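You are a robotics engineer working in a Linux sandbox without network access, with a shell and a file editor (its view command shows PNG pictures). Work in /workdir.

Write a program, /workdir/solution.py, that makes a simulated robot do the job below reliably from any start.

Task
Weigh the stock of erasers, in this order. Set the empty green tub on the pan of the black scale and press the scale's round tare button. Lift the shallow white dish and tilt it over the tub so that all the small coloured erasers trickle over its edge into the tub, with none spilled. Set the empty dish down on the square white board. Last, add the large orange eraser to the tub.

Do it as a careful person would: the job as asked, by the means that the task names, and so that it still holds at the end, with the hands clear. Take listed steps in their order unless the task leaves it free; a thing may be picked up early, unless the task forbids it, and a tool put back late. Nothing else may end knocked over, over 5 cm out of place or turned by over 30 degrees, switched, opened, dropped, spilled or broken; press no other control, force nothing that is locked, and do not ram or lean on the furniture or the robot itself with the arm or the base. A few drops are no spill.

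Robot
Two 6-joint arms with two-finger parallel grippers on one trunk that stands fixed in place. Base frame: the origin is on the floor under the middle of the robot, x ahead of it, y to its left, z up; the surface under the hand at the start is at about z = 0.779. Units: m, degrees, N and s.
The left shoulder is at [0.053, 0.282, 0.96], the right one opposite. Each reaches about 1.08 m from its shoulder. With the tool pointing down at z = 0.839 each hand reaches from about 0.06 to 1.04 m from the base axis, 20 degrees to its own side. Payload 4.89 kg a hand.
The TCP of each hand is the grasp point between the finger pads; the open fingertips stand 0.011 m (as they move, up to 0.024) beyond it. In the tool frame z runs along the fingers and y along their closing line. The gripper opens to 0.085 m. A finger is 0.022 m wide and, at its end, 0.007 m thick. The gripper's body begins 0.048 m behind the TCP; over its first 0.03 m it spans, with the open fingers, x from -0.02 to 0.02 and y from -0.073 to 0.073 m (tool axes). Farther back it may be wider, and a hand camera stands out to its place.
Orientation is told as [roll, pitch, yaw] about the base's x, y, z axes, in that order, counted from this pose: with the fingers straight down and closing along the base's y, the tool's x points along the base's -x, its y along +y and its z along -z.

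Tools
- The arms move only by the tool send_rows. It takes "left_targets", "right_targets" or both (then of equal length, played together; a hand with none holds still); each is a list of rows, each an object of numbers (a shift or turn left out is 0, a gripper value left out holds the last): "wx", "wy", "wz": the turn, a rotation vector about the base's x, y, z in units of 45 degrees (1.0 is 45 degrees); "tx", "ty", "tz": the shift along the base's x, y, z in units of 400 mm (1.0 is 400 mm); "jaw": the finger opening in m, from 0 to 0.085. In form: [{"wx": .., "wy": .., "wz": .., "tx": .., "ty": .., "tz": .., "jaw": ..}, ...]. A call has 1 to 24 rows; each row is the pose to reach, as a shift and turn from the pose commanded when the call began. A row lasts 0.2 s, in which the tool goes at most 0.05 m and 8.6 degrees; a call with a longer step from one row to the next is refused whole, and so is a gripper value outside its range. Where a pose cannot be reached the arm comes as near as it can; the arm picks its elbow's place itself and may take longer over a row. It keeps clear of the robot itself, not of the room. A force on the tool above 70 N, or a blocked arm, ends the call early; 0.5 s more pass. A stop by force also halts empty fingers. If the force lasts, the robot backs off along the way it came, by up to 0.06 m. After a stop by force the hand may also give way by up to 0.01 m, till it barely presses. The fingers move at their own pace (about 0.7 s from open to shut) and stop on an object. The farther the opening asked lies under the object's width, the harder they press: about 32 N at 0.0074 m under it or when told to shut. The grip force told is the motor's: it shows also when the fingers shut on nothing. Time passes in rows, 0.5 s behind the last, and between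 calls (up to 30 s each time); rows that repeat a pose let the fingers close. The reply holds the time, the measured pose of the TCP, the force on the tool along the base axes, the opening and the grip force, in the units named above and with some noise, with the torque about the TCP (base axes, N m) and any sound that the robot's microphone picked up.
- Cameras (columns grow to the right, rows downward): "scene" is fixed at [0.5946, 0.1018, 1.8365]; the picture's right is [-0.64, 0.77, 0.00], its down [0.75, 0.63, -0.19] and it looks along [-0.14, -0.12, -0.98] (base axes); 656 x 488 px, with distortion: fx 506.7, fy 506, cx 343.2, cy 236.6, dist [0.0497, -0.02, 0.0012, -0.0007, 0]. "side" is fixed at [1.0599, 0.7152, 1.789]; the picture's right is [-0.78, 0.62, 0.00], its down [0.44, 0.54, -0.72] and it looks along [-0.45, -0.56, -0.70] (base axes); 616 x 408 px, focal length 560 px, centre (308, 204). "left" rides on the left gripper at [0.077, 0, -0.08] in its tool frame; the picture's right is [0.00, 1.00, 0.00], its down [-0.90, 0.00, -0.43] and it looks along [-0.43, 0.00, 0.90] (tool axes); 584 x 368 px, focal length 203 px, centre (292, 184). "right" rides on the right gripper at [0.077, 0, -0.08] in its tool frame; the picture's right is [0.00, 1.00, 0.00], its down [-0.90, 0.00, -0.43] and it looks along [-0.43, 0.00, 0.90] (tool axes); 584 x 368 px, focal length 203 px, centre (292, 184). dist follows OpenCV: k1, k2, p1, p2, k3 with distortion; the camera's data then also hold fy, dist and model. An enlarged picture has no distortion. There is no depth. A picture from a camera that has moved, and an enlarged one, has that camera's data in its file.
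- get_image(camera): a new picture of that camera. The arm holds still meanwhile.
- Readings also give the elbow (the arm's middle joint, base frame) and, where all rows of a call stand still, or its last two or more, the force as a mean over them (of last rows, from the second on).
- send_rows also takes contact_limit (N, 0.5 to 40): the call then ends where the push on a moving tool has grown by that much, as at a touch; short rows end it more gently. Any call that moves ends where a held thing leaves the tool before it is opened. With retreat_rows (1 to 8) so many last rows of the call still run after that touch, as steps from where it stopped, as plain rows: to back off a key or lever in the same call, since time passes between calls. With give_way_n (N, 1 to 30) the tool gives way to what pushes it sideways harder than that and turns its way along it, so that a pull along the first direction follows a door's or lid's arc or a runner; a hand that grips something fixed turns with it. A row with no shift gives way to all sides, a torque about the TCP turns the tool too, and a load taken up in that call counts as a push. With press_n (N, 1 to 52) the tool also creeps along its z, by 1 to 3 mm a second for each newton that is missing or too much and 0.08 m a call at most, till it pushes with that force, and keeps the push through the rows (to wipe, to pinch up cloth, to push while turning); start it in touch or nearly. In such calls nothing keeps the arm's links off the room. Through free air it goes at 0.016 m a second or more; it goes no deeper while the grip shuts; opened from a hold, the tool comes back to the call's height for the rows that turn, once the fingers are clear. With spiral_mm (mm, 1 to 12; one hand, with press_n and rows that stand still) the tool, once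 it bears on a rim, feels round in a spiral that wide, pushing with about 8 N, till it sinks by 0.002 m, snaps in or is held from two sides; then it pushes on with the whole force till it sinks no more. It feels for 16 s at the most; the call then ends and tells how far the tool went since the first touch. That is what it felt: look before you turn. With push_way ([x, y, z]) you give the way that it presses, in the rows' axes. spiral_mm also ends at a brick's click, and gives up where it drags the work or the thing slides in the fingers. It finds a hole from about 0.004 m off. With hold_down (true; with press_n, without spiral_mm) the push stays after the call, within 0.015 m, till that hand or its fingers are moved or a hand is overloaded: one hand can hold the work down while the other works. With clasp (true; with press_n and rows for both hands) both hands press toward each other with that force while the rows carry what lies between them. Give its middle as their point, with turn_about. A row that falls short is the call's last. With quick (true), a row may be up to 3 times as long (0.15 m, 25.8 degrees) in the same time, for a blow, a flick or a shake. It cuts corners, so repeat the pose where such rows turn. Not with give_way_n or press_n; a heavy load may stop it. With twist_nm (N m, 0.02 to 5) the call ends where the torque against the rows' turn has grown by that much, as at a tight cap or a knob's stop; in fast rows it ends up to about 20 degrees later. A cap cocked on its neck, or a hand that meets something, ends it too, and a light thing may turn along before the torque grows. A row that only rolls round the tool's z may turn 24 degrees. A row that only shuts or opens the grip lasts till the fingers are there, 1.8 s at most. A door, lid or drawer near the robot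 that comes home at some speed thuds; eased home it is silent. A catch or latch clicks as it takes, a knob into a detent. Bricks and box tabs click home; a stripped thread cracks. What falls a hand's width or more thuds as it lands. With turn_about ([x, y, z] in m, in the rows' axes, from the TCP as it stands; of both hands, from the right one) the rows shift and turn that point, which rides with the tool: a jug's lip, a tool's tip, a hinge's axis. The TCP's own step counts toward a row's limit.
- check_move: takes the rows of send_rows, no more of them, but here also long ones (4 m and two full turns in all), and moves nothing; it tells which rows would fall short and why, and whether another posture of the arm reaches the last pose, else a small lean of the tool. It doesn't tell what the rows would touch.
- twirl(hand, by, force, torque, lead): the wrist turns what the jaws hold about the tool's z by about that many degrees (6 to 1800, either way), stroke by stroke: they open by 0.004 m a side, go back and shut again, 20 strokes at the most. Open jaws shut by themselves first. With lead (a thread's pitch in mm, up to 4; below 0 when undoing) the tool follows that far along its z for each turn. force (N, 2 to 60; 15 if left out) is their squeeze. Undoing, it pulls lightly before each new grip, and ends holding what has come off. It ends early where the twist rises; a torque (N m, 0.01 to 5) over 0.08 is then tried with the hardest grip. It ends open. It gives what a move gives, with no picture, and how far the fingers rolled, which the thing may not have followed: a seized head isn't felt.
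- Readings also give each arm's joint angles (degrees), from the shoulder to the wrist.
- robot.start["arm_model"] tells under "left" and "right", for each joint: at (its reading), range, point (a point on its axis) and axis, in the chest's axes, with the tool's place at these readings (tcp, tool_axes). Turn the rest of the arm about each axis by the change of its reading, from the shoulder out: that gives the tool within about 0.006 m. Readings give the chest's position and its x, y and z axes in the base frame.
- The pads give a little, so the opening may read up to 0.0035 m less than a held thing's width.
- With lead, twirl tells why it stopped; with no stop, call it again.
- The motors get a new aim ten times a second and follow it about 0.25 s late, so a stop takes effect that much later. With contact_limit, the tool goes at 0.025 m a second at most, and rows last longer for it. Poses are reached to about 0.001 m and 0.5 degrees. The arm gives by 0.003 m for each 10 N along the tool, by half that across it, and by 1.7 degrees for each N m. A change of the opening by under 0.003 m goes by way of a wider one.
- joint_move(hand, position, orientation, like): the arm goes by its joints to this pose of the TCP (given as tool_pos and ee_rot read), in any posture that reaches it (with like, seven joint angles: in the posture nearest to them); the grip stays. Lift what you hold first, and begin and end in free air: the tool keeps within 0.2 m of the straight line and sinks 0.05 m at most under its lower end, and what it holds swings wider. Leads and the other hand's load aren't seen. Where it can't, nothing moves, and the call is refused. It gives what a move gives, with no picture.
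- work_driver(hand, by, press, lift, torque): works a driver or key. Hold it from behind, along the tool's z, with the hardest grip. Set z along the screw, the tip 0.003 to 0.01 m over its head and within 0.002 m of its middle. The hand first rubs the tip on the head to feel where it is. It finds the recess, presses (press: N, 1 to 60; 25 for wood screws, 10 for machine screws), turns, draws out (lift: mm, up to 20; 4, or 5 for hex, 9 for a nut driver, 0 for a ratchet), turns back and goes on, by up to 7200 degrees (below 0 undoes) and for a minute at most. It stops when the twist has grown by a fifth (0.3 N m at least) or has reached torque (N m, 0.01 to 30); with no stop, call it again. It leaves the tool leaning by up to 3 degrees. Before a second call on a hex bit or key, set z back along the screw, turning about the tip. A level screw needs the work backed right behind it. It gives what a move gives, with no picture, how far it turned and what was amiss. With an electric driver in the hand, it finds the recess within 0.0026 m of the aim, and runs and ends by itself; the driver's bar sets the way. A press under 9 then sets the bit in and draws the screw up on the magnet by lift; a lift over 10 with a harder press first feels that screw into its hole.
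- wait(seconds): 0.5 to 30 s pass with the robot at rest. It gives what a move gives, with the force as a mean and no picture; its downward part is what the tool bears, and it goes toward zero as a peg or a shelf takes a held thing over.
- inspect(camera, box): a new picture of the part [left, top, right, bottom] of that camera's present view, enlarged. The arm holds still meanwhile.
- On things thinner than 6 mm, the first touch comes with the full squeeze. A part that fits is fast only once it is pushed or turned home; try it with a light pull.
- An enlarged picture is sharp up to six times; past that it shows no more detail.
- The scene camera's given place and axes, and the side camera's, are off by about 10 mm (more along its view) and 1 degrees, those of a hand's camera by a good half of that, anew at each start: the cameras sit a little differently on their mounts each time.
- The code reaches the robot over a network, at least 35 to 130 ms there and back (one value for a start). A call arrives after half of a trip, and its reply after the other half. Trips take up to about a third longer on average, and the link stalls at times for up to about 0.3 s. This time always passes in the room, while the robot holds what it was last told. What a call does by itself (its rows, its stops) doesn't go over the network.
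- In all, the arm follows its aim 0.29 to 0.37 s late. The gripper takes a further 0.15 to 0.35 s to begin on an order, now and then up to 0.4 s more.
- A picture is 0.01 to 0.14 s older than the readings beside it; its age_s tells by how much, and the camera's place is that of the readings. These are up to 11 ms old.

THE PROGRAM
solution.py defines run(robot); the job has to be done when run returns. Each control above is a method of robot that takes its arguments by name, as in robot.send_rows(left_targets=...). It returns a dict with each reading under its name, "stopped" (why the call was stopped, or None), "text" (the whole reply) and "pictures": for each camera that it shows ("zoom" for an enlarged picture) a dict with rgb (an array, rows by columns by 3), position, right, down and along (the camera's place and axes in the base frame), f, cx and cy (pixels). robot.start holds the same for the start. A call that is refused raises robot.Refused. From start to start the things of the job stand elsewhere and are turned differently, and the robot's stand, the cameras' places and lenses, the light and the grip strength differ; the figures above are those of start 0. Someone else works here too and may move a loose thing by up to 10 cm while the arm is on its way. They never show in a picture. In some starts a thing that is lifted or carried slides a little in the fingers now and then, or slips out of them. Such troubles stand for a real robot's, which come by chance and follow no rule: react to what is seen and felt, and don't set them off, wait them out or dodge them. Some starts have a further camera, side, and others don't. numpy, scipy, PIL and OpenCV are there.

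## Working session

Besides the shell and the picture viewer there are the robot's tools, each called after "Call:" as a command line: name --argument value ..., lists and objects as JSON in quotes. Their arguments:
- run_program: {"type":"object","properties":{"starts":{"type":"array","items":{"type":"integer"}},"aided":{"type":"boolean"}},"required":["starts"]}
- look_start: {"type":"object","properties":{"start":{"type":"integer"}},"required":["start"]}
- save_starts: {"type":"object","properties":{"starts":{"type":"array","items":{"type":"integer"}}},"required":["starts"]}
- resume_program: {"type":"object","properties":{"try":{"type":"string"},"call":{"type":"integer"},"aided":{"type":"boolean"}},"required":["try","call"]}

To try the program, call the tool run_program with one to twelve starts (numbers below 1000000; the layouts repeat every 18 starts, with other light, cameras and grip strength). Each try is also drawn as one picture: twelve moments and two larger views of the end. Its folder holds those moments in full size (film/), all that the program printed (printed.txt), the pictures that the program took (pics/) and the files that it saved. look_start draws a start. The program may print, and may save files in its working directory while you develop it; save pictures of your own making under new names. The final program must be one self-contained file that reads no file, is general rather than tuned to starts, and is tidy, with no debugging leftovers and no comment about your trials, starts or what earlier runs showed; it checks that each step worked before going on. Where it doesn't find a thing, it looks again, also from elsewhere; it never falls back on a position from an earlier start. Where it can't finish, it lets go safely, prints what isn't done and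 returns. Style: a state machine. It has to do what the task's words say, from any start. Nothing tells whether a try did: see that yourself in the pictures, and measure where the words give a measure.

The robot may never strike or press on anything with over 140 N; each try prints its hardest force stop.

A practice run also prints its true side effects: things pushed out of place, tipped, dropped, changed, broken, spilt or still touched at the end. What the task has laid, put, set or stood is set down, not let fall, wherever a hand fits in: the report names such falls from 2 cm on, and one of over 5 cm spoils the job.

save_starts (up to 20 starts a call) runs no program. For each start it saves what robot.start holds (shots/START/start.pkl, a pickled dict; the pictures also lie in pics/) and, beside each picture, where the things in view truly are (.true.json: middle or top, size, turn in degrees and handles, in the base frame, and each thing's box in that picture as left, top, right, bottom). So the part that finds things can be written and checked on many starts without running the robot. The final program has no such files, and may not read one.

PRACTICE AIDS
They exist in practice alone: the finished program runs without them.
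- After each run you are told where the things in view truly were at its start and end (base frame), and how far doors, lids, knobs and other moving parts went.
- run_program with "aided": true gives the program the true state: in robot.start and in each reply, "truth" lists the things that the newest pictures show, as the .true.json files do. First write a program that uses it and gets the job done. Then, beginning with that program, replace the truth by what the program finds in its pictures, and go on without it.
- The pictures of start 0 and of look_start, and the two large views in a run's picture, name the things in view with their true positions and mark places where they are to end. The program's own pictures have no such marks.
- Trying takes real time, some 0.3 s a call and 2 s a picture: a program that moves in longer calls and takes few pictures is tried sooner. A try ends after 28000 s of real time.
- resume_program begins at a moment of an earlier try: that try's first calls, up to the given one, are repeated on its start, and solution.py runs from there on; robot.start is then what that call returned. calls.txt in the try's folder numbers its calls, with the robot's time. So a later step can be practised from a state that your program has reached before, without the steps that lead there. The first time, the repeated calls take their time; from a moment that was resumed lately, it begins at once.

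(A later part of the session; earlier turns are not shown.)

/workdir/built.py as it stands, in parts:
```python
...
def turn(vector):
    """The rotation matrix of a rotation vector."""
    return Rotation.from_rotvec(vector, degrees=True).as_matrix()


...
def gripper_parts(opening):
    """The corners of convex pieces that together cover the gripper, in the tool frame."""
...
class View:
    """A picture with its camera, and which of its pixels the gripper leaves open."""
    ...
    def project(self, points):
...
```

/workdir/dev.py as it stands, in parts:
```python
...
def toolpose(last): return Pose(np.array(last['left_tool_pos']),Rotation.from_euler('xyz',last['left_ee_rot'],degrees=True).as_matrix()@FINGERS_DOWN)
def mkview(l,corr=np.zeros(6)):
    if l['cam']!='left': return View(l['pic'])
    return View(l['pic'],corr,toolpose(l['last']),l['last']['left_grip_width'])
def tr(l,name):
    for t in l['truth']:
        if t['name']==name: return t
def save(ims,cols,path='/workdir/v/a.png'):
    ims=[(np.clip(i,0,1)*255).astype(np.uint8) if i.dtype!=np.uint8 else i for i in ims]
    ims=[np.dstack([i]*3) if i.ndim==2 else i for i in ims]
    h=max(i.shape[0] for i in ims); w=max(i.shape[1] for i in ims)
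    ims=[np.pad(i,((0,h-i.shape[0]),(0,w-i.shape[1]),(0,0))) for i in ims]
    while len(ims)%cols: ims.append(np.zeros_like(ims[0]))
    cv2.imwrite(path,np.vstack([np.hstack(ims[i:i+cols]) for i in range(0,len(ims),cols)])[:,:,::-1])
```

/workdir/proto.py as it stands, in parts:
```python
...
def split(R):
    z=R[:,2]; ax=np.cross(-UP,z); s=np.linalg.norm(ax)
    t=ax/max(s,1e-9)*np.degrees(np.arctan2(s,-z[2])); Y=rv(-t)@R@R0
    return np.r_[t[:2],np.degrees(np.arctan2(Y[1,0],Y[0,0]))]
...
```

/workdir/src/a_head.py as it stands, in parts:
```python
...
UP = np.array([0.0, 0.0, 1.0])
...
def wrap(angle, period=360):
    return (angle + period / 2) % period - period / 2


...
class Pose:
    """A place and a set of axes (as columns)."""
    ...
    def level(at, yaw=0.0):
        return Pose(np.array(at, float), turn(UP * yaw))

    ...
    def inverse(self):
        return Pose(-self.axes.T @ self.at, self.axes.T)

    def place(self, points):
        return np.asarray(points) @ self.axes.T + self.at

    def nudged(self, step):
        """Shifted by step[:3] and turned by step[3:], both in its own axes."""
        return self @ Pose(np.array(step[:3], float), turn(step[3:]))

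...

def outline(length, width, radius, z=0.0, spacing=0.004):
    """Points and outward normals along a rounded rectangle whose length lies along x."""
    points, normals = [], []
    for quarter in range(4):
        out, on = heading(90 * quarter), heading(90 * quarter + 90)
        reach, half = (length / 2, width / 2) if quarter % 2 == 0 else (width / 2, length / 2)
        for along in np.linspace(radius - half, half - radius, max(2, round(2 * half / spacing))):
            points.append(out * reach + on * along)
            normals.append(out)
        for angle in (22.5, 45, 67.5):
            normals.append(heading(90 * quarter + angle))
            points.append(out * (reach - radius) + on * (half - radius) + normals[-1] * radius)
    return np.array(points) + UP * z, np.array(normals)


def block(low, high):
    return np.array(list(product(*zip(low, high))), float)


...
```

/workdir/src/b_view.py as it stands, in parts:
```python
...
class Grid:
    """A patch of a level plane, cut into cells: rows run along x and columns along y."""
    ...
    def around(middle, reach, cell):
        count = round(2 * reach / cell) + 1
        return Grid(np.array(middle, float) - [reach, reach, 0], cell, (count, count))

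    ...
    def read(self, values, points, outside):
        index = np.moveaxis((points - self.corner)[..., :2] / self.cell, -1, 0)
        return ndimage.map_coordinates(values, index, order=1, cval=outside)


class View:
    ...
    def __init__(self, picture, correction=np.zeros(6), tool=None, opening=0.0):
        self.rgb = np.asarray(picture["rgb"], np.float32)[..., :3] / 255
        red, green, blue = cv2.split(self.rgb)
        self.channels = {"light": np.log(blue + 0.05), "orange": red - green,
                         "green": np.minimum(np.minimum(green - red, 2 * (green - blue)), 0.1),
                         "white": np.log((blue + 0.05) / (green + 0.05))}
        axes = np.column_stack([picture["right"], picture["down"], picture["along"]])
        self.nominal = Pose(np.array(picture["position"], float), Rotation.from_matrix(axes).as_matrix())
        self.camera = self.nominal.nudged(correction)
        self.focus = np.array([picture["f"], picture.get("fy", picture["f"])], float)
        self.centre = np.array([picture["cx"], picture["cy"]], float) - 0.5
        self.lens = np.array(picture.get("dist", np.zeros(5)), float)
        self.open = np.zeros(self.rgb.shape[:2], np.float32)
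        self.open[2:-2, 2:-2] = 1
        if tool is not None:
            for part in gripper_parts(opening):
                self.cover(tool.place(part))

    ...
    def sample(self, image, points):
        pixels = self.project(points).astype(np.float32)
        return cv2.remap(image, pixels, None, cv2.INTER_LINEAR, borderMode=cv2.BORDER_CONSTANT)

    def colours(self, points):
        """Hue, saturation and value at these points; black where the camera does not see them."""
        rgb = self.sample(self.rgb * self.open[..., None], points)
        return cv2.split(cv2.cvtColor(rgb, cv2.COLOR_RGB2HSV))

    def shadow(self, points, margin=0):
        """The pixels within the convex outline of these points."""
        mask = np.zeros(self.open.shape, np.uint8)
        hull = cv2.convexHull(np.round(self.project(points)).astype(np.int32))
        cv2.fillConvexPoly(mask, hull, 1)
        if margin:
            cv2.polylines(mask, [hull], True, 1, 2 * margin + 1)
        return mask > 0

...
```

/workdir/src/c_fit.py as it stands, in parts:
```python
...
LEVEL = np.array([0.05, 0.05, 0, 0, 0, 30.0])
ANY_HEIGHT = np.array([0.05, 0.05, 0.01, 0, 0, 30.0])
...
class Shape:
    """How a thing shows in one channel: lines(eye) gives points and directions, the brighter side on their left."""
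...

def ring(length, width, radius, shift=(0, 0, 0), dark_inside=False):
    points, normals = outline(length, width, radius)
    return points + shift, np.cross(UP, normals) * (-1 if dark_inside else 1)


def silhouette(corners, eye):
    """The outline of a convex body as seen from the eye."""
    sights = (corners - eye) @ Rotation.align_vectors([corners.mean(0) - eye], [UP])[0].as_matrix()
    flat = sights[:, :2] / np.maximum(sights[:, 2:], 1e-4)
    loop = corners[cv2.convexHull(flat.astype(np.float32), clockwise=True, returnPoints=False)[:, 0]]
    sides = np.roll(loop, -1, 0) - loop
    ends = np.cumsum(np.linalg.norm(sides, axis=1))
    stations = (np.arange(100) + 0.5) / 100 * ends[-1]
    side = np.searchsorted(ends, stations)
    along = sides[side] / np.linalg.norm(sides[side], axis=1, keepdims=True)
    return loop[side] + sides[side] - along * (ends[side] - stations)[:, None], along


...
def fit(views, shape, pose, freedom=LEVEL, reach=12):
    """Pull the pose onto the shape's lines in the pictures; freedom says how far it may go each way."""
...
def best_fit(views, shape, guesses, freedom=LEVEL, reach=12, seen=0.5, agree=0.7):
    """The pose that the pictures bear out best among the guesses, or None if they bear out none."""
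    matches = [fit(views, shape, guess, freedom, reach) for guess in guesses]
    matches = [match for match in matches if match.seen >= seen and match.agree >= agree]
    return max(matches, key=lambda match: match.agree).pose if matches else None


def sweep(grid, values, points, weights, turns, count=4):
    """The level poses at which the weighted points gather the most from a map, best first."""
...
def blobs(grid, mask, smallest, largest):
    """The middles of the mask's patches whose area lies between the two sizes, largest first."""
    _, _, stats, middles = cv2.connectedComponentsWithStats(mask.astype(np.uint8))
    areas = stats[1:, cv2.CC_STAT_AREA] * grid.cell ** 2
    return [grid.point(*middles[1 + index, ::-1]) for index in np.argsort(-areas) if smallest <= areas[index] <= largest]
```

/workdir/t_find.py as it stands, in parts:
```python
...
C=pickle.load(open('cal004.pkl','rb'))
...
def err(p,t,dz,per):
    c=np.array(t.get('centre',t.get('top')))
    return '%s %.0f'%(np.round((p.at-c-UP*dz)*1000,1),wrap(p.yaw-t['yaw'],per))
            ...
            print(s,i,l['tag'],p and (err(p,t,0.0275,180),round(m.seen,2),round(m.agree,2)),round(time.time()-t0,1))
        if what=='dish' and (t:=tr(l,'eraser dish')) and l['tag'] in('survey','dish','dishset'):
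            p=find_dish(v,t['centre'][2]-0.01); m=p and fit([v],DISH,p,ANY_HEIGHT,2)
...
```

View /workdir/v/a.png

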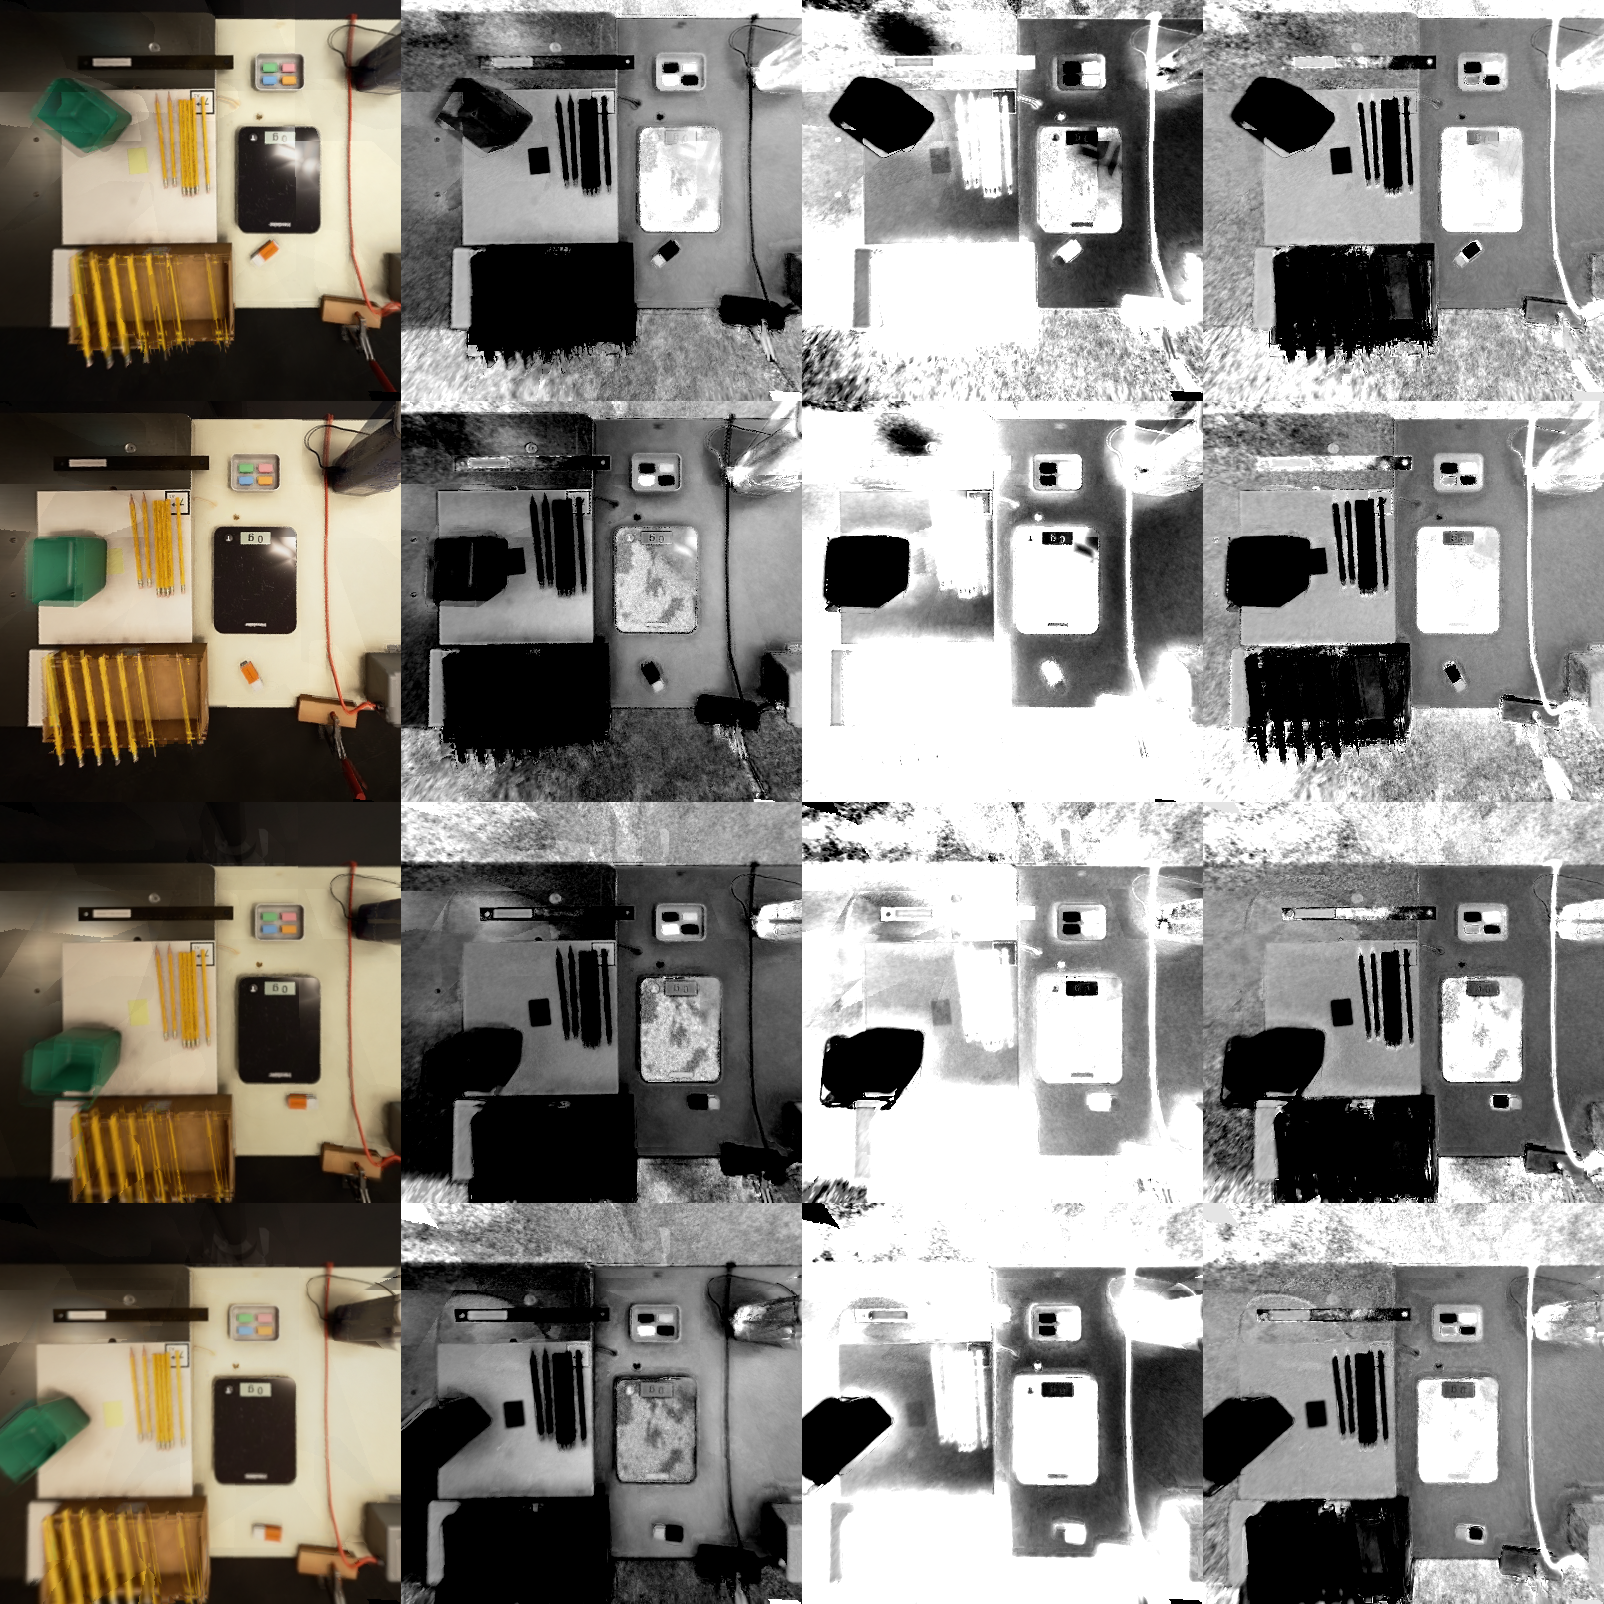

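View /workdir/v/b.png

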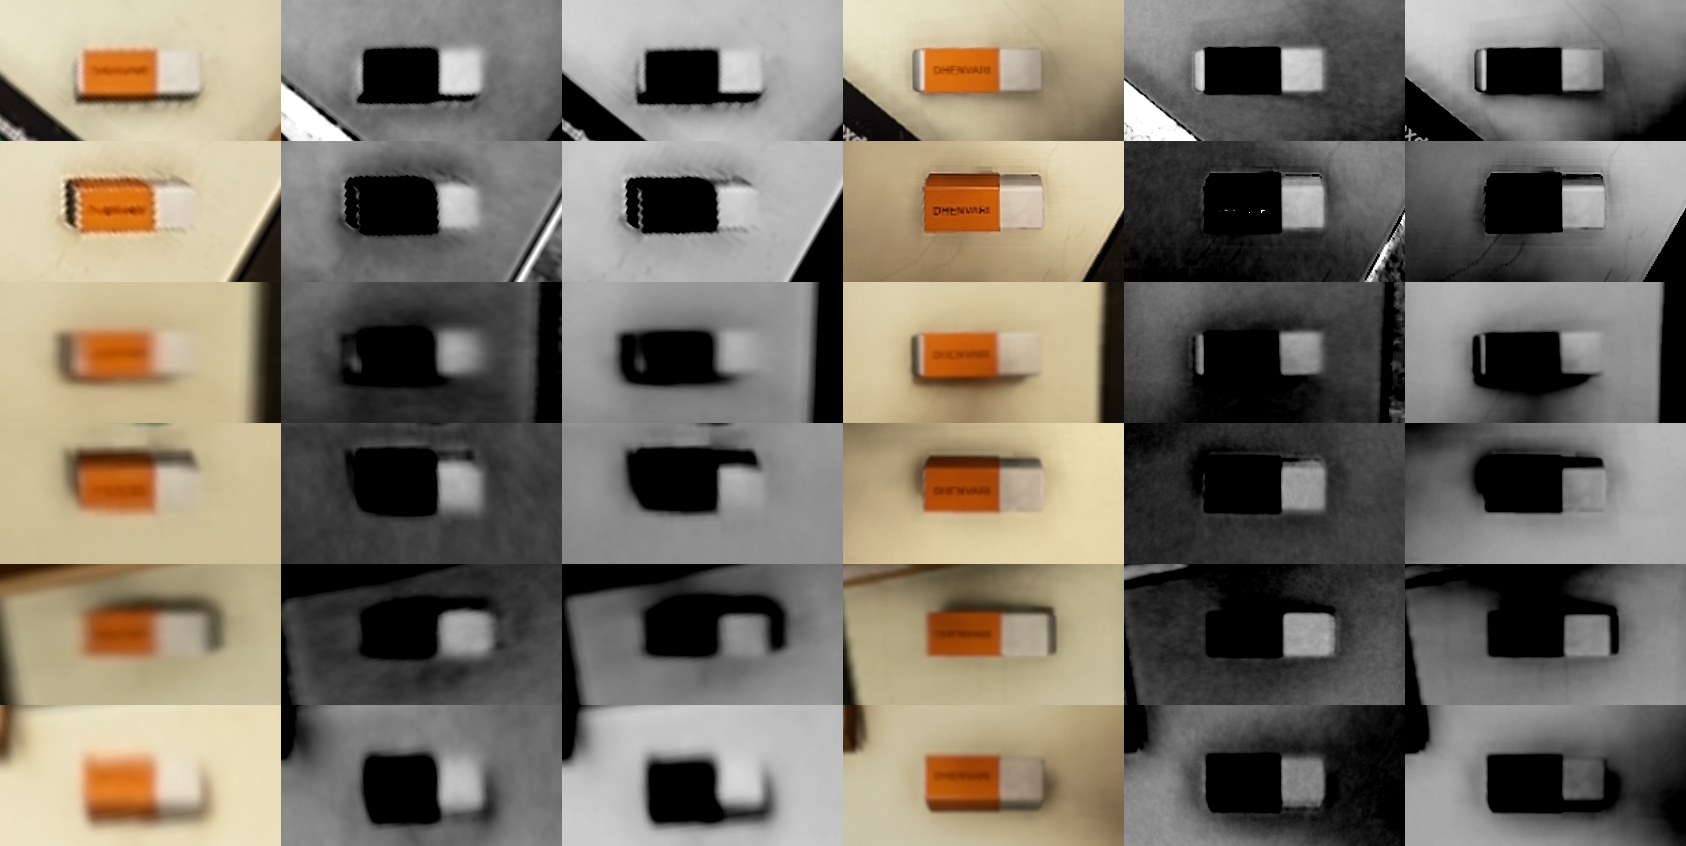

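```bash
cd /workdir && python - <<'E'
s=open('src/b_view.py').read()
a=s.index('        red, green, blue = cv2.split'); b=s.index('        axes = np.column_stack')
s=s[:a]+'''        red, green, blue = cv2.split(self.rgb)
        self.hue, self.saturation, self.value = cv2.split(cv2.cvtColor(self.rgb, cv2.COLOR_RGB2HSV))
        self.channels = {"light": np.log(blue + 0.05),
                         "white": np.log((blue + 0.05) / (green + 0.05)),
                         "pink": np.log((red + 0.05) * (blue + 0.05) / (green + 0.05) ** 2),
                         "orange": red - green,
                         "green": np.minimum(np.minimum(green - red, 2 * (green - blue)), 0.1)}
'''+s[b:]
a=s.index('    def colours'); b=s.index('    def shadow')
s=s[:a]+'''    def coloured(self, hue, spread, saturation, value):
        """1 where an open pixel is about this hue and at least so saturated and so light, else 0."""
        return self.open * ((np.abs(wrap(self.hue - hue)) < spread) & (self.saturation > saturation) & (self.value > value))

    def pale(self):
        """1 where an open pixel is as light and colourless as the desk, the board or the dish, else 0."""
        return self.open * ((self.saturation < 0.34) & (self.value > 0.4 * np.percentile(self.value, 95)))

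'''+s[b:]
open('src/b_view.py','w').write(s)

s=open('src/c_fit.py').read()
a=s.index('def ring'); b=s.index('def silhouette')
s=s[:a]+'''def ring(edge, drop, eye):
    """The lines round a light slab: along its top, or drop lower where the eye sees that side."""
    points, normals = edge
    side_shows = (normals * (eye - points)).sum(1) > 0
    return points - np.outer(side_shows * drop, UP), np.cross(UP, normals)


'''+s[b:]
open('src/c_fit.py','w').write(s)
s=open('src/a_head.py').read()
s=s.replace('def outline(length, width, radius, z=0.0, spacing=0.004):','def outline(length, width, radius, middle=(0, 0, 0), spacing=0.004):').replace('np.array(points) + UP * z,','np.array(points) + middle,')
open('src/a_head.py','w').write(s)
E
cat > src/d_things.py <<'E'


# ---------------------------------------------------------------- the things of the job
# Each thing's frame has x along its length and its origin in the middle of its top.

TUB_SIZE = np.array([0.115, 0.085, 0.055])
TUB_BODY = np.r_[outline(0.115, 0.085, 0.012)[0], outline(0.099, 0.069, 0.009, -UP * 0.055)[0]]
TUB = Shape("green", 0.006, partial(silhouette, TUB_BODY))

DISH_SIZE = np.array([0.1, 0.075, 0.02])
DISH_BODY = np.r_[outline(0.1, 0.075, 0.012)[0], outline(0.1, 0.075, 0.012, -UP * 0.02)[0]]
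DISH_RIM = outline(0.098, 0.073, 0.011)
DISH = Shape("light", 0.012, partial(ring, DISH_RIM, 0.0), ridge=True)

ERASER_SIZE = np.array([0.062, 0.022, 0.012])
ERASER_BODY = block((-0.031, -0.011, -0.012), (0.031, 0.011, 0))
SLEEVE_MIDDLE = np.array([-0.0105, 0, 0])
SLEEVE_EDGE = outline(0.0385, 0.0226, 0.0005, SLEEVE_MIDDLE, spacing=0.002)
SLEEVE = Shape("orange", 0.025, partial(ring, SLEEVE_EDGE, 0.011 * (np.abs(SLEEVE_EDGE[1][:, 1]) > 0.99)))

SMALL_ERASER_COLOURS = {"pink": (2, 18, 0.2, 0.25), "orange": (33, 9, 0.5, 0.3),
                        "green": (110, 20, 0.22, 0.3), "blue": (205, 25, 0.15, 0.25)}

SCALE_SIZE = np.array([0.22, 0.168, 0.018])
PAN_MIDDLE = np.array([0.018, 0, 0])
DISPLAY_MIDDLE = np.array([-0.086, 0, 0])
BUTTON_TOP = np.array([-0.086, -0.055, 0.003])
SCALE_EDGE = outline(0.22, 0.168, 0.02, spacing=0.008)
DISPLAY_EDGE = outline(0.026, 0.062, 0.0005, DISPLAY_MIDDLE, spacing=0.002)


def scale_lines(eye):
    body, display = ring(SCALE_EDGE, 0.014, eye), ring(DISPLAY_EDGE, 0.0, eye)
    return np.r_[body[0], display[0]], np.r_[-body[1], display[1]]


SCALE = Shape("light", 0.04, scale_lines)

BOARD_SIDE = 0.305
BOARD = Shape("light", 0.02, partial(ring, outline(BOARD_SIDE, BOARD_SIDE, 0.001, spacing=0.008), 0.0))

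WORK_MIDDLE = np.array([0.65, 0.0, 0.0])


def work_area(height, cell):
    return Grid.around(WORK_MIDDLE + UP * height, 0.6, cell)


def mosaic(views, images, grid):
    """The mean of one image a view on the grid, and 0 where no view reaches."""
    seen = np.array([view.sample(view.open, grid.points()) > 0.9 for view in views])
    values = np.array([view.sample(image, grid.points()) for view, image in zip(views, images)])
    return ((values * seen).sum(0) / np.maximum(seen.sum(0), 1)).astype(np.float32)


def find_scale(views, height, freedom):
    """A black slab with a pale desk round it and a light display at one end."""
    grid = work_area(height, 0.004)
    border, body = outline(0.24, 0.188, 0.03)[0], outline(0.2, 0.148, 0.01)[0]
    display = outline(0.012, 0.046, 0.001, DISPLAY_MIDDLE)[0]
    weights = np.r_[np.ones(len(border)), -np.ones(len(body)), np.ones(len(display))]
    pale = mosaic(views, [2 * view.pale() - 1 for view in views], grid)
    guesses = sweep(grid, pale, np.r_[border, body, display], weights, range(0, 360, 5))
    return best_fit(views, SCALE, guesses, freedom, reach=6, seen=0.4)


def find_board(views, desk):
    """A pale square that is less yellow-green than the desk."""
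    grid = work_area(desk + 0.02, 0.004)
    pale = mosaic(views, [view.pale() for view in views], grid)
    tint = mosaic(views, [view.channels["pink"] * view.pale() for view in views], grid) / np.maximum(pale, 0.01)
    dark = mosaic(views, [np.float32(view.value < 0.4 * np.percentile(view.value, 95)) for view in views], grid)
    white = pale * np.clip((tint - np.percentile(tint[pale > 0.9], [15, 90]).mean()) / 0.02, -1, 1) - dark
    border = outline(BOARD_SIDE + 0.016, BOARD_SIDE + 0.016, 0.001)[0]
    body = np.concatenate([outline(side, side, 0.001)[0] for side in (0.289, 0.2, 0.1)])
    weights = np.r_[-np.ones(len(border)), np.ones(len(body))]
    guesses = sweep(grid, np.float32(white), np.r_[border, body], weights, range(0, 90, 2), count=1)
    return best_fit(views, BOARD, guesses, ANY_HEIGHT, reach=5, seen=0.3, agree=0.5)


def find_tub(view, floor):
    grid = work_area(floor + TUB_SIZE[2] / 2, 0.003)
    green = view.sample(view.channels["green"] * view.open, grid.points()) > 0.03
    guesses = [Pose.level(middle + UP * TUB_SIZE[2] / 2, yaw)
               for middle in blobs(grid, green, 0.003, 0.08)[:2] for yaw in (0, 45, 90, 135)]
    return best_fit([view], TUB, guesses, ANY_HEIGHT, reach=40, seen=0.6, agree=0.8)


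def find_small_erasers(view, floor):
    """The colour and place of each patch of a small eraser's colour and size."""
    grid = work_area(floor + 0.008, 0.0015)
    return [(name, middle) for name, colour in SMALL_ERASER_COLOURS.items()
            for middle in blobs(grid, view.sample(view.coloured(*colour), grid.points()) > 0.5, 0.00015, 0.0011)]


def find_dish(view, floor, near):
    """A light rim, within a hand's breadth of the given place."""
    grid = Grid.around([*near[:2], floor + DISH_SIZE[2]], 0.16, 0.0015)
    pale, light = view.sample(view.pale(), grid.points()), view.sample(view.channels["light"], grid.points())
    ridges = np.clip(cv2.GaussianBlur(light, (0, 0), 1) - cv2.GaussianBlur(light, (0, 0), 3), 0, 0.03) * pale
    rim, wall = DISH_RIM[0], outline(0.088, 0.063, 0.006)[0]
    weights = np.r_[np.ones(len(rim)), np.full(len(wall), -0.5)]
    guesses = sweep(grid, ridges, np.r_[rim, wall], weights, range(0, 180, 4))
    guesses = [guess for guess in guesses if grid.read(pale, guess.place(rim), 0).mean() > 0.6]
    return best_fit([view], DISH, guesses, ANY_HEIGHT, reach=4, seen=0.6, agree=0.85)


def find_full_dish(view, floor):
    spots = np.array([middle for name, middle in find_small_erasers(view, floor) if name != "orange"]).reshape(-1, 3)
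    company = (np.linalg.norm(spots[:, None] - spots, axis=2) < DISH_SIZE[0]).sum(1)
    dish = find_dish(view, floor, spots[np.argmax(company)]) if len(spots) else None
    return dish if dish is not None and inside(dish, DISH_SIZE, spots).any() else None


def find_eraser(view, floor):
    """An orange sleeve with a white end sticking out of it."""
    grid = work_area(floor + ERASER_SIZE[2] / 2, 0.0015)
    orange = view.sample(view.coloured(24, 8, 0.5, 0.3), grid.points()) > 0.5
    bare = outline(0.012, 0.01, 0.001, (0.02, 0, 0))[0][None]
    for middle in blobs(grid, orange, 0.0004, 0.002):
        guesses = [Pose.level(middle + UP * ERASER_SIZE[2] / 2, yaw).nudged([*-SLEEVE_MIDDLE, 0, 0, 0]) for yaw in (0, 60, 120)]
        pose = best_fit([view], SLEEVE, guesses, LEVEL, reach=10, seen=0.8, agree=0.85)
        if pose is not None:
            ends = [pose, pose.nudged([*2 * SLEEVE_MIDDLE, 0, 0, 180])]
            white = [view.sample((view.channels["white"] + 1) * view.pale(), end.place(bare)).mean() for end in ends]
            if max(white) > 0.6 and abs(white[0] - white[1]) > 0.02:
                return ends[int(np.argmax(white))]
    return None


def inside(pose, size, points, margin=0.0):
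    """Which points lie over or under the thing's outline, widened by the margin."""
    return (np.abs(pose.inverse().place(points)[..., :2]) < size[:2] / 2 + margin).all(-1)
E
python - <<'E'
s=open('/workdir/t_find.py').read()
a=s.index("        if what=='dish'")
s=s[:a]+'''        if what=='dish' and (t:=tr(l,'eraser dish')) and l['tag'] in('survey','dish','dishset') and i!=22:
            p=find_dish(v,0.785,np.array(t['centre'])+0.03) if l['tag']=='dishset' else find_full_dish(v,0.76); m=p and fit([v],DISH,p,ANY_HEIGHT,2)
            print(s,i,l['tag'],p and (err(p,t,0.01,180),round(m.seen,2),round(m.agree,2)),round(time.time()-t0,1))
        if what=='eraser' and (t:=tr(l,'eraser')) and l['tag'] in('survey','eraser'):
            p=find_eraser(v,0.76); m=p and fit([v],SLEEVE,p,LEVEL,2)
            print(s,i,l['tag'],p and (err(p,t,0.006,360),round(m.seen,2),round(m.agree,2)),round(time.time()-t0,1))
    V=[mkview(L[i],C[s]) for i in range(1,8)]; l=L[0]; t0=time.time()
    if what=='scale':
        t=tr(l,'kitchen scale pan')
        for z in (0.76,0.778,0.795):
            p=find_scale(V,z,ANY_HEIGHT); m=p and fit(V,SCALE,p,LEVEL,2)
            print(s,z,p and (err(p.nudged([.018,0,0,0,0,-90]),t,0,360),round(m.seen,2),round(m.agree,2)),round(time.time()-t0,1))
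    if what=='board':
        t=tr(l,'square work board'); p=find_board(V,0.76); m=p and fit(V,BOARD,p,LEVEL,2)
        print(s,p and (err(p,t,0.003,90),round(m.seen,2),round(m.agree,2)),round(time.time()-t0,1))
'''
open('/workdir/t_find.py','w').write(s)
E
for w in scale board dish eraser; do echo == $w; python t_find.py $w | sed 's/np.float64//g; s/survey//'| awk '{printf "%s | ", $0; if (NR%3==0) print ""}'; echo; done
```

```text
== scale
0 0.76 ('[ 0.4 -0.1 -2.2] -0', (0.89), (0.81)) 2.1 | 0 0.778 ('[ 0.4 -0.1 -2.2] -0', (0.89), (0.81)) 3.8 | 0 0.795 ('[ 0.4 -0.1 -2.2] -0', (0.89), (0.81)) 5.5 | 
1 0.76 ('[-0.6  0.2 -1.1] -0', (0.94), (0.91)) 1.7 | 1 0.778 ('[-0.6  0.3 -1.1] -0', (0.94), (0.91)) 3.6 | 1 0.795 ('[-0.6  0.3 -1.1] -0', (0.94), (0.91)) 5.3 | 
5 0.76 ('[ 1.1 -0.3 -4.3] 0', (0.94), (0.83)) 1.8 | 5 0.778 ('[ 1.1 -0.3 -4.3] 0', (0.94), (0.83)) 3.6 | 5 0.795 ('[ 1.1 -0.3 -4.3] 0', (0.94), (0.83)) 5.0 | 
10 0.76 ('[ 0.2 -0.  -2.7] -0', (0.93), (0.88)) 1.3 | 10 0.778 ('[ 0.2 -0.  -2.7] -0', (0.93), (0.87)) 2.5 | 10 0.795 ('[ 0.2 -0.  -2.7] -0', (0.93), (0.86)) 3.7 | 
14 0.76 ('[ 2.1  1.9 -4.4] -0', (0.89), (0.81)) 1.3 | 14 0.778 ('[ 2.1  1.8 -4.4] -0', (0.89), (0.81)) 2.6 | 14 0.795 ('[ 2.1  1.8 -4.4] -0', (0.89), (0.82)) 3.9 | 
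15 0.76 ('[ 1.2  0.1 -4.4] -0', (0.98), (0.91)) 1.2 | 15 0.778 ('[ 1.2  0.1 -4.4] -0', (0.98), (0.91)) 2.5 | 15 0.795 ('[ 1.2  0.1 -4.4] -0', (0.98), (0.91)) 4.1 | 

== board
0 ('[ 0.5 -0.1  1.1] -0', (0.65), (0.89)) 1.0 | 1 ('[-0.3  0.5 -1.1] -0', (0.66), (0.87)) 1.0 | 5 ('[ 0.3 -0.2  1.8] 0', (0.72), (0.86)) 0.9 | 
10 ('[-0.7  0.7  0.4] -0', (0.73), (0.86)) 0.8 | 14 ('[0.2 0.8 1.3] -0', (0.8), (0.86)) 0.8 | 15 ('[0.3 1.5 1.2] -0', (0.69), (0.9)) 0.9 | 

== dish
0 0  ('[ 4.7  5.  -4.1] -0', (1.0), (0.99)) 0.6 | 0 1  None 0.2 | 0 2  None 0.5 | 
0 3  ('[ 1.7 -0.9  2.3] -0', (1.0), (1.0)) 0.4 | 0 4  ('[ 2.9 -9.3  5. ] -0', (0.72), (0.91)) 0.5 | 0 5  ('[  0.7 -12.5   2. ] -0', (0.75), (1.0)) 0.5 | 
0 6  None 0.5 | 0 7  ('[ 2.2 -0.1  3.4] 0', (1.0), (1.0)) 0.5 | 0 14 dish ('[ 0.5 -0.3  0.3] -0', (1.0), (1.0)) 0.4 | 
0 23 dishset ('[ 0.6 -0.5  0.5] -0', (1.0), (1.0)) 0.3 | 1 0  ('[-15.    0.   20.1] 0', (1.0), (1.0)) 0.6 | 1 1  None 0.5 | 
1 2  None 0.5 | 1 3  ('[0.7 0.2 3.2] -0', (1.0), (1.0)) 0.4 | 1 4  ('[0.5 1.7 2.7] -0', (1.0), (1.0)) 0.5 | 
1 5  ('[-0.4  1.1  0.3] -0', (1.0), (1.0)) 0.5 | 1 6  None 0.2 | 1 7  ('[ 6.   1.3 -8.6] 0', (1.0), (0.96)) 0.5 | 
1 14 dish ('[-0.4  0.2 -0.1] -0', (1.0), (1.0)) 0.5 | 1 23 dishset ('[-0.2  0.3 -0.3] -0', (1.0), (0.99)) 0.3 | 5 0  ('[11.2 -1.5  4.5] -0', (1.0), (1.0)) 0.6 | 
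5 1  ('[ 0.4 -2.7  3.3] 0', (1.0), (0.99)) 0.4 | 5 2  ('[-0.  -1.3  0. ] 0', (1.0), (1.0)) 0.4 | 5 3  ('[ 0.4 -2.4  1.3] 0', (1.0), (1.0)) 0.4 | 
5 4  ('[ 0.3 -0.6  0.3] 0', (1.0), (1.0)) 0.6 | 5 5  ('[-0.2 -0.6  0.4] 0', (0.75), (1.0)) 0.5 | 5 6  None 0.5 | 
5 7  ('[-0.2 -0.8  0.4] -0', (1.0), (1.0)) 0.6 | 5 14 dish ('[ 0.2 -0.3 -0.6] 0', (1.0), (1.0)) 0.5 | 5 23 dishset ('[ 1.1 -0.5  0.1] 0', (1.0), (1.0)) 0.3 | 
10 0  ('[-14.3  -3.6  10.6] 1', (1.0), (0.94)) 0.7 | 10 1  ('[-0.5 -0.8  4.2] 0', (1.0), (1.0)) 0.5 | 10 2  ('[-0.6  0.1  0.6] -0', (1.0), (1.0)) 0.5 | 
10 3  ('[-0.3 -0.7  1.8] -0', (1.0), (1.0)) 0.5 | 10 4  ('[-0.5  0.4  0.2] 0', (1.0), (1.0)) 0.5 | 10 5  ('[-0.6  0.2  0.6] -0', (0.73), (1.0)) 0.5 | 
10 6  None 0.2 | 10 7  ('[-0.9  0.1  0.6] 0', (1.0), (1.0)) 0.5 | 10 14 dish ('[-0.5  0.3 -0.6] -0', (1.0), (1.0)) 0.5 | 
10 23 dishset ('[-0.1  0.3 -0.5] 0', (1.0), (1.0)) 0.3 | 14 0  ('[-16.3   6.   17.8] 0', (1.0), (1.0)) 0.8 | 14 1  ('[ -8.2 -17.1  -3.4] 2', (1.0), (0.9)) 0.6 | 
14 2  ('[0.6 0.3 0.8] 0', (1.0), (1.0)) 0.5 | 14 3  ('[ 1.4 -2.1  3.2] 0', (1.0), (1.0)) 0.4 | 14 4  ('[0.9 1.3 0.9] -0', (0.69), (1.0)) 0.5 | 
14 5  None 0.5 | 14 6  None 0.2 | 14 7  ('[0.7 0.7 1.2] -0', (1.0), (1.0)) 0.5 | 
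14 14 dish ('[0.7 0.8 0. ] -0', (1.0), (1.0)) 0.5 | 14 23 dishset ('[1.2 0.8 0.7] 0', (1.0), (1.0)) 0.2 | 15 0  ('[ 3.7 17.1 17.3] 0', (1.0), (0.99)) 0.6 | 
15 1  ('[1.  0.1 2.6] 0', (1.0), (1.0)) 0.5 | 15 2  ('[-0.1  0.2  0.7] 0', (1.0), (0.99)) 0.5 | 15 3  ('[ 0.  -1.2  1.5] 0', (1.0), (1.0)) 0.5 | 
15 4  ('[0.5 1.  1.8] 0', (1.0), (1.0)) 0.6 | 15 5  ('[ 0.1  0.  -0.1] 0', (1.0), (1.0)) 0.6 | 15 6  None 0.5 | 
15 7  ('[-0.3 -0.1  1.9] 0', (0.85), (1.0)) 0.4 | 15 14 dish ('[ 0.2 -0.3 -0.4] 0', (1.0), (1.0)) 0.4 | 15 23 dishset None 0.2 | 

== eraser
0 0  ('[1.8 3.  0. ] -0', (1.0), (1.0)) 0.2 | 0 1  ('[ 1.8 -0.7  0. ] 2', (1.0), (1.0)) 0.2 | 0 2  ('[1.3 0.5 0. ] 4', (1.0), (0.99)) 0.2 | 
0 3  ('[ 1.7 -0.9  0. ] -15', (0.86), (0.79)) 0.1 | 0 4  ('[1.1 0.  0. ] 2', (1.0), (0.99)) 0.2 | 0 5  ('[ 0.6 -0.4  0. ] 1', (1.0), (0.9)) 0.1 | 
0 6  ('[ 0.2 -0.4  0. ] 1', (1.0), (0.83)) 0.3 | 0 7  ('[ 0.4 -0.7  0. ] -1', (0.83), (0.98)) 0.1 | 0 24 eraser ('[0.4 0.1 0. ] 2', (1.0), (0.99)) 0.2 | 
0 25 eraser ('[-0.1  0.2  0. ] 0', (1.0), (1.0)) 0.2 | 1 0  ('[-16.5   5.5   0. ] 2', (1.0), (1.0)) 0.2 | 1 1  ('[-1.4 -1.   0. ] 1', (1.0), (0.97)) 0.2 | 
1 2  ('[-1.4 -0.5  0. ] -0', (1.0), (0.97)) 0.3 | 1 3  ('[-1.2 -0.7  0. ] -0', (1.0), (0.96)) 0.2 | 1 4  ('[-1.5 -0.3  0. ] 0', (1.0), (0.99)) 0.2 | 
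1 5  ('[-1.6 -0.5  0. ] -1', (1.0), (0.97)) 0.1 | 1 6  ('[-1.7 -0.9  0. ] -2', (1.0), (0.96)) 0.2 | 1 7  ('[-1.3 -0.5  0. ] -0', (1.0), (0.99)) 0.1 | 
1 24 eraser ('[-1.4 -0.2  0. ] -0', (1.0), (0.97)) 0.2 | 1 25 eraser ('[-0.6  0.5  0. ] 0', (1.0), (1.0)) 0.1 | 5 0  ('[10.  -4.8  0. ] 0', (1.0), (1.0)) 0.2 | 
5 1  ('[-1.5 -2.1  0. ] -2', (1.0), (0.96)) 0.2 | 5 2  ('[-1.1 -1.1  0. ] -0', (1.0), (0.92)) 0.2 | 5 3  ('[-0.8 -0.5  0. ] 2', (1.0), (0.94)) 0.1 | 
5 4  ('[-1.2 -0.5  0. ] 1', (1.0), (0.93)) 0.2 | 5 5  None 0.2 | 5 6  ('[-2.2 -1.4  0. ] -1', (1.0), (0.9)) 0.2 | 
5 7  ('[-0.1 -0.8  0. ] -0', (1.0), (0.93)) 0.1 | 5 24 eraser ('[-1.2 -1.1  0. ] 1', (1.0), (0.93)) 0.2 | 5 25 eraser ('[-0.6 -1.2  0. ] 0', (1.0), (1.0)) 0.1 | 
10 0  ('[-15.6  -3.1   0. ] -0', (1.0), (1.0)) 0.1 | 10 1  ('[ 0.3 -1.5  0. ] 1', (1.0), (0.97)) 0.3 | 10 2  ('[ 0.4 -1.3  0. ] -5', (1.0), (0.99)) 0.2 | 
10 3  None 0.2 | 10 4  ('[-0.6 -0.5  0. ] -2', (1.0), (0.99)) 0.1 | 10 5  None 0.2 | 
10 6  ('[ 0.  -1.4  0. ] -2', (1.0), (0.96)) 0.1 | 10 7  ('[-1.1 -0.9  0. ] -2', (1.0), (0.99)) 0.1 | 10 24 eraser ('[ 0.  -0.6  0. ] 3', (1.0), (0.99)) 0.2 | 
10 25 eraser ('[-1.2  0.   0. ] 0', (1.0), (0.97)) 0.1 | 14 0  ('[-14.9   9.3   0. ] 2', (1.0), (0.99)) 0.1 | 14 1  None 0.2 | 
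14 2  ('[-0.3  1.2  0. ] 2', (1.0), (0.9)) 0.2 | 14 3  None 0.3 | 14 4  ('[0.4 1.5 0. ] 0', (1.0), (0.93)) 0.1 | 
14 5  None 0.2 | 14 6  ('[-1.7  0.2  0. ] 5', (1.0), (0.88)) 0.1 | 14 7  ('[0.9 1.  0. ] 2', (1.0), (0.93)) 0.1 | 
14 24 eraser ('[-0.7  0.3  0. ] 1', (1.0), (0.92)) 0.2 | 14 25 eraser ('[-0.7 -0.1  0. ] -0', (1.0), (0.97)) 0.2 | 15 0  ('[ 0.6 20.7  0. ] 0', (1.0), (1.0)) 0.1 | 
15 1  ('[ 1.8 -0.   0. ] -4', (1.0), (0.96)) 0.3 | 15 2  ('[-0.2  0.3  0. ] 1', (1.0), (0.96)) 0.1 | 15 3  ('[ 0.1 -0.4  0. ] -1', (1.0), (0.94)) 0.2 | 
15 4  ('[ 0.7 -0.1  0. ] 0', (1.0), (0.99)) 0.1 | 15 5  None 0.2 | 15 6  ('[1.1 0.2 0. ] 9', (1.0), (0.92)) 0.1 | 
15 7  ('[-0.6  0.2  0. ] -1', (1.0), (0.97)) 0.1 | 15 24 eraser ('[-0.6 -0.3  0. ] -3', (1.0), (0.97)) 0.2 | 15 25 eraser ('[-0.2 -0.   0. ] -1', (1.0), (0.96)) 0.1 | 
```

```bash
cd /workdir && cat > t_cam.py <<'E'
from dev import *
ims=[]
for s in (100,101,104,106,107,108,102,105,113):
    st=pickle.load(open(f'shots/{s}/start.pkl','rb')); tp=toolpose(st)
    for c in ('scene','side'):
        if c not in st['pictures']: continue
        v=View(st['pictures'][c]); q=v.project(tp.place([0.03,0,-0.07]))
        if not(50<q[0]<v.rgb.shape[1]-50 and 50<q[1]<v.rgb.shape[0]-50): continue
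        k=3; im=cv2.resize((v.rgb**0.5*255).astype(np.uint8),None,fx=k,fy=k,interpolation=cv2.INTER_CUBIC)
        cam=Pose(np.array([0.077,0,-0.08]),turn([0,-25.5,0]))
        for part,col in [(cam.place(block((-0.021,-0.021,-0.025),(0.021,0.021,0.002))),(255,0,255))]+[(p,(0,255,0)) for p in gripper_parts(0.085)[::3]]:
            cv2.polylines(im,[cv2.convexHull(np.round((v.project(tp.place(part))+0.5)*k).astype(np.int32))],True,col,1)
        im=np.pad(im,((200,200),(200,200),(0,0))); x,y=np.round(q*k).astype(int)+200
        ims.append(im[y-180:y+180,x-180:x+180])
save(ims[:12],4)
E
python t_cam.py
```

```text
(no output)
```

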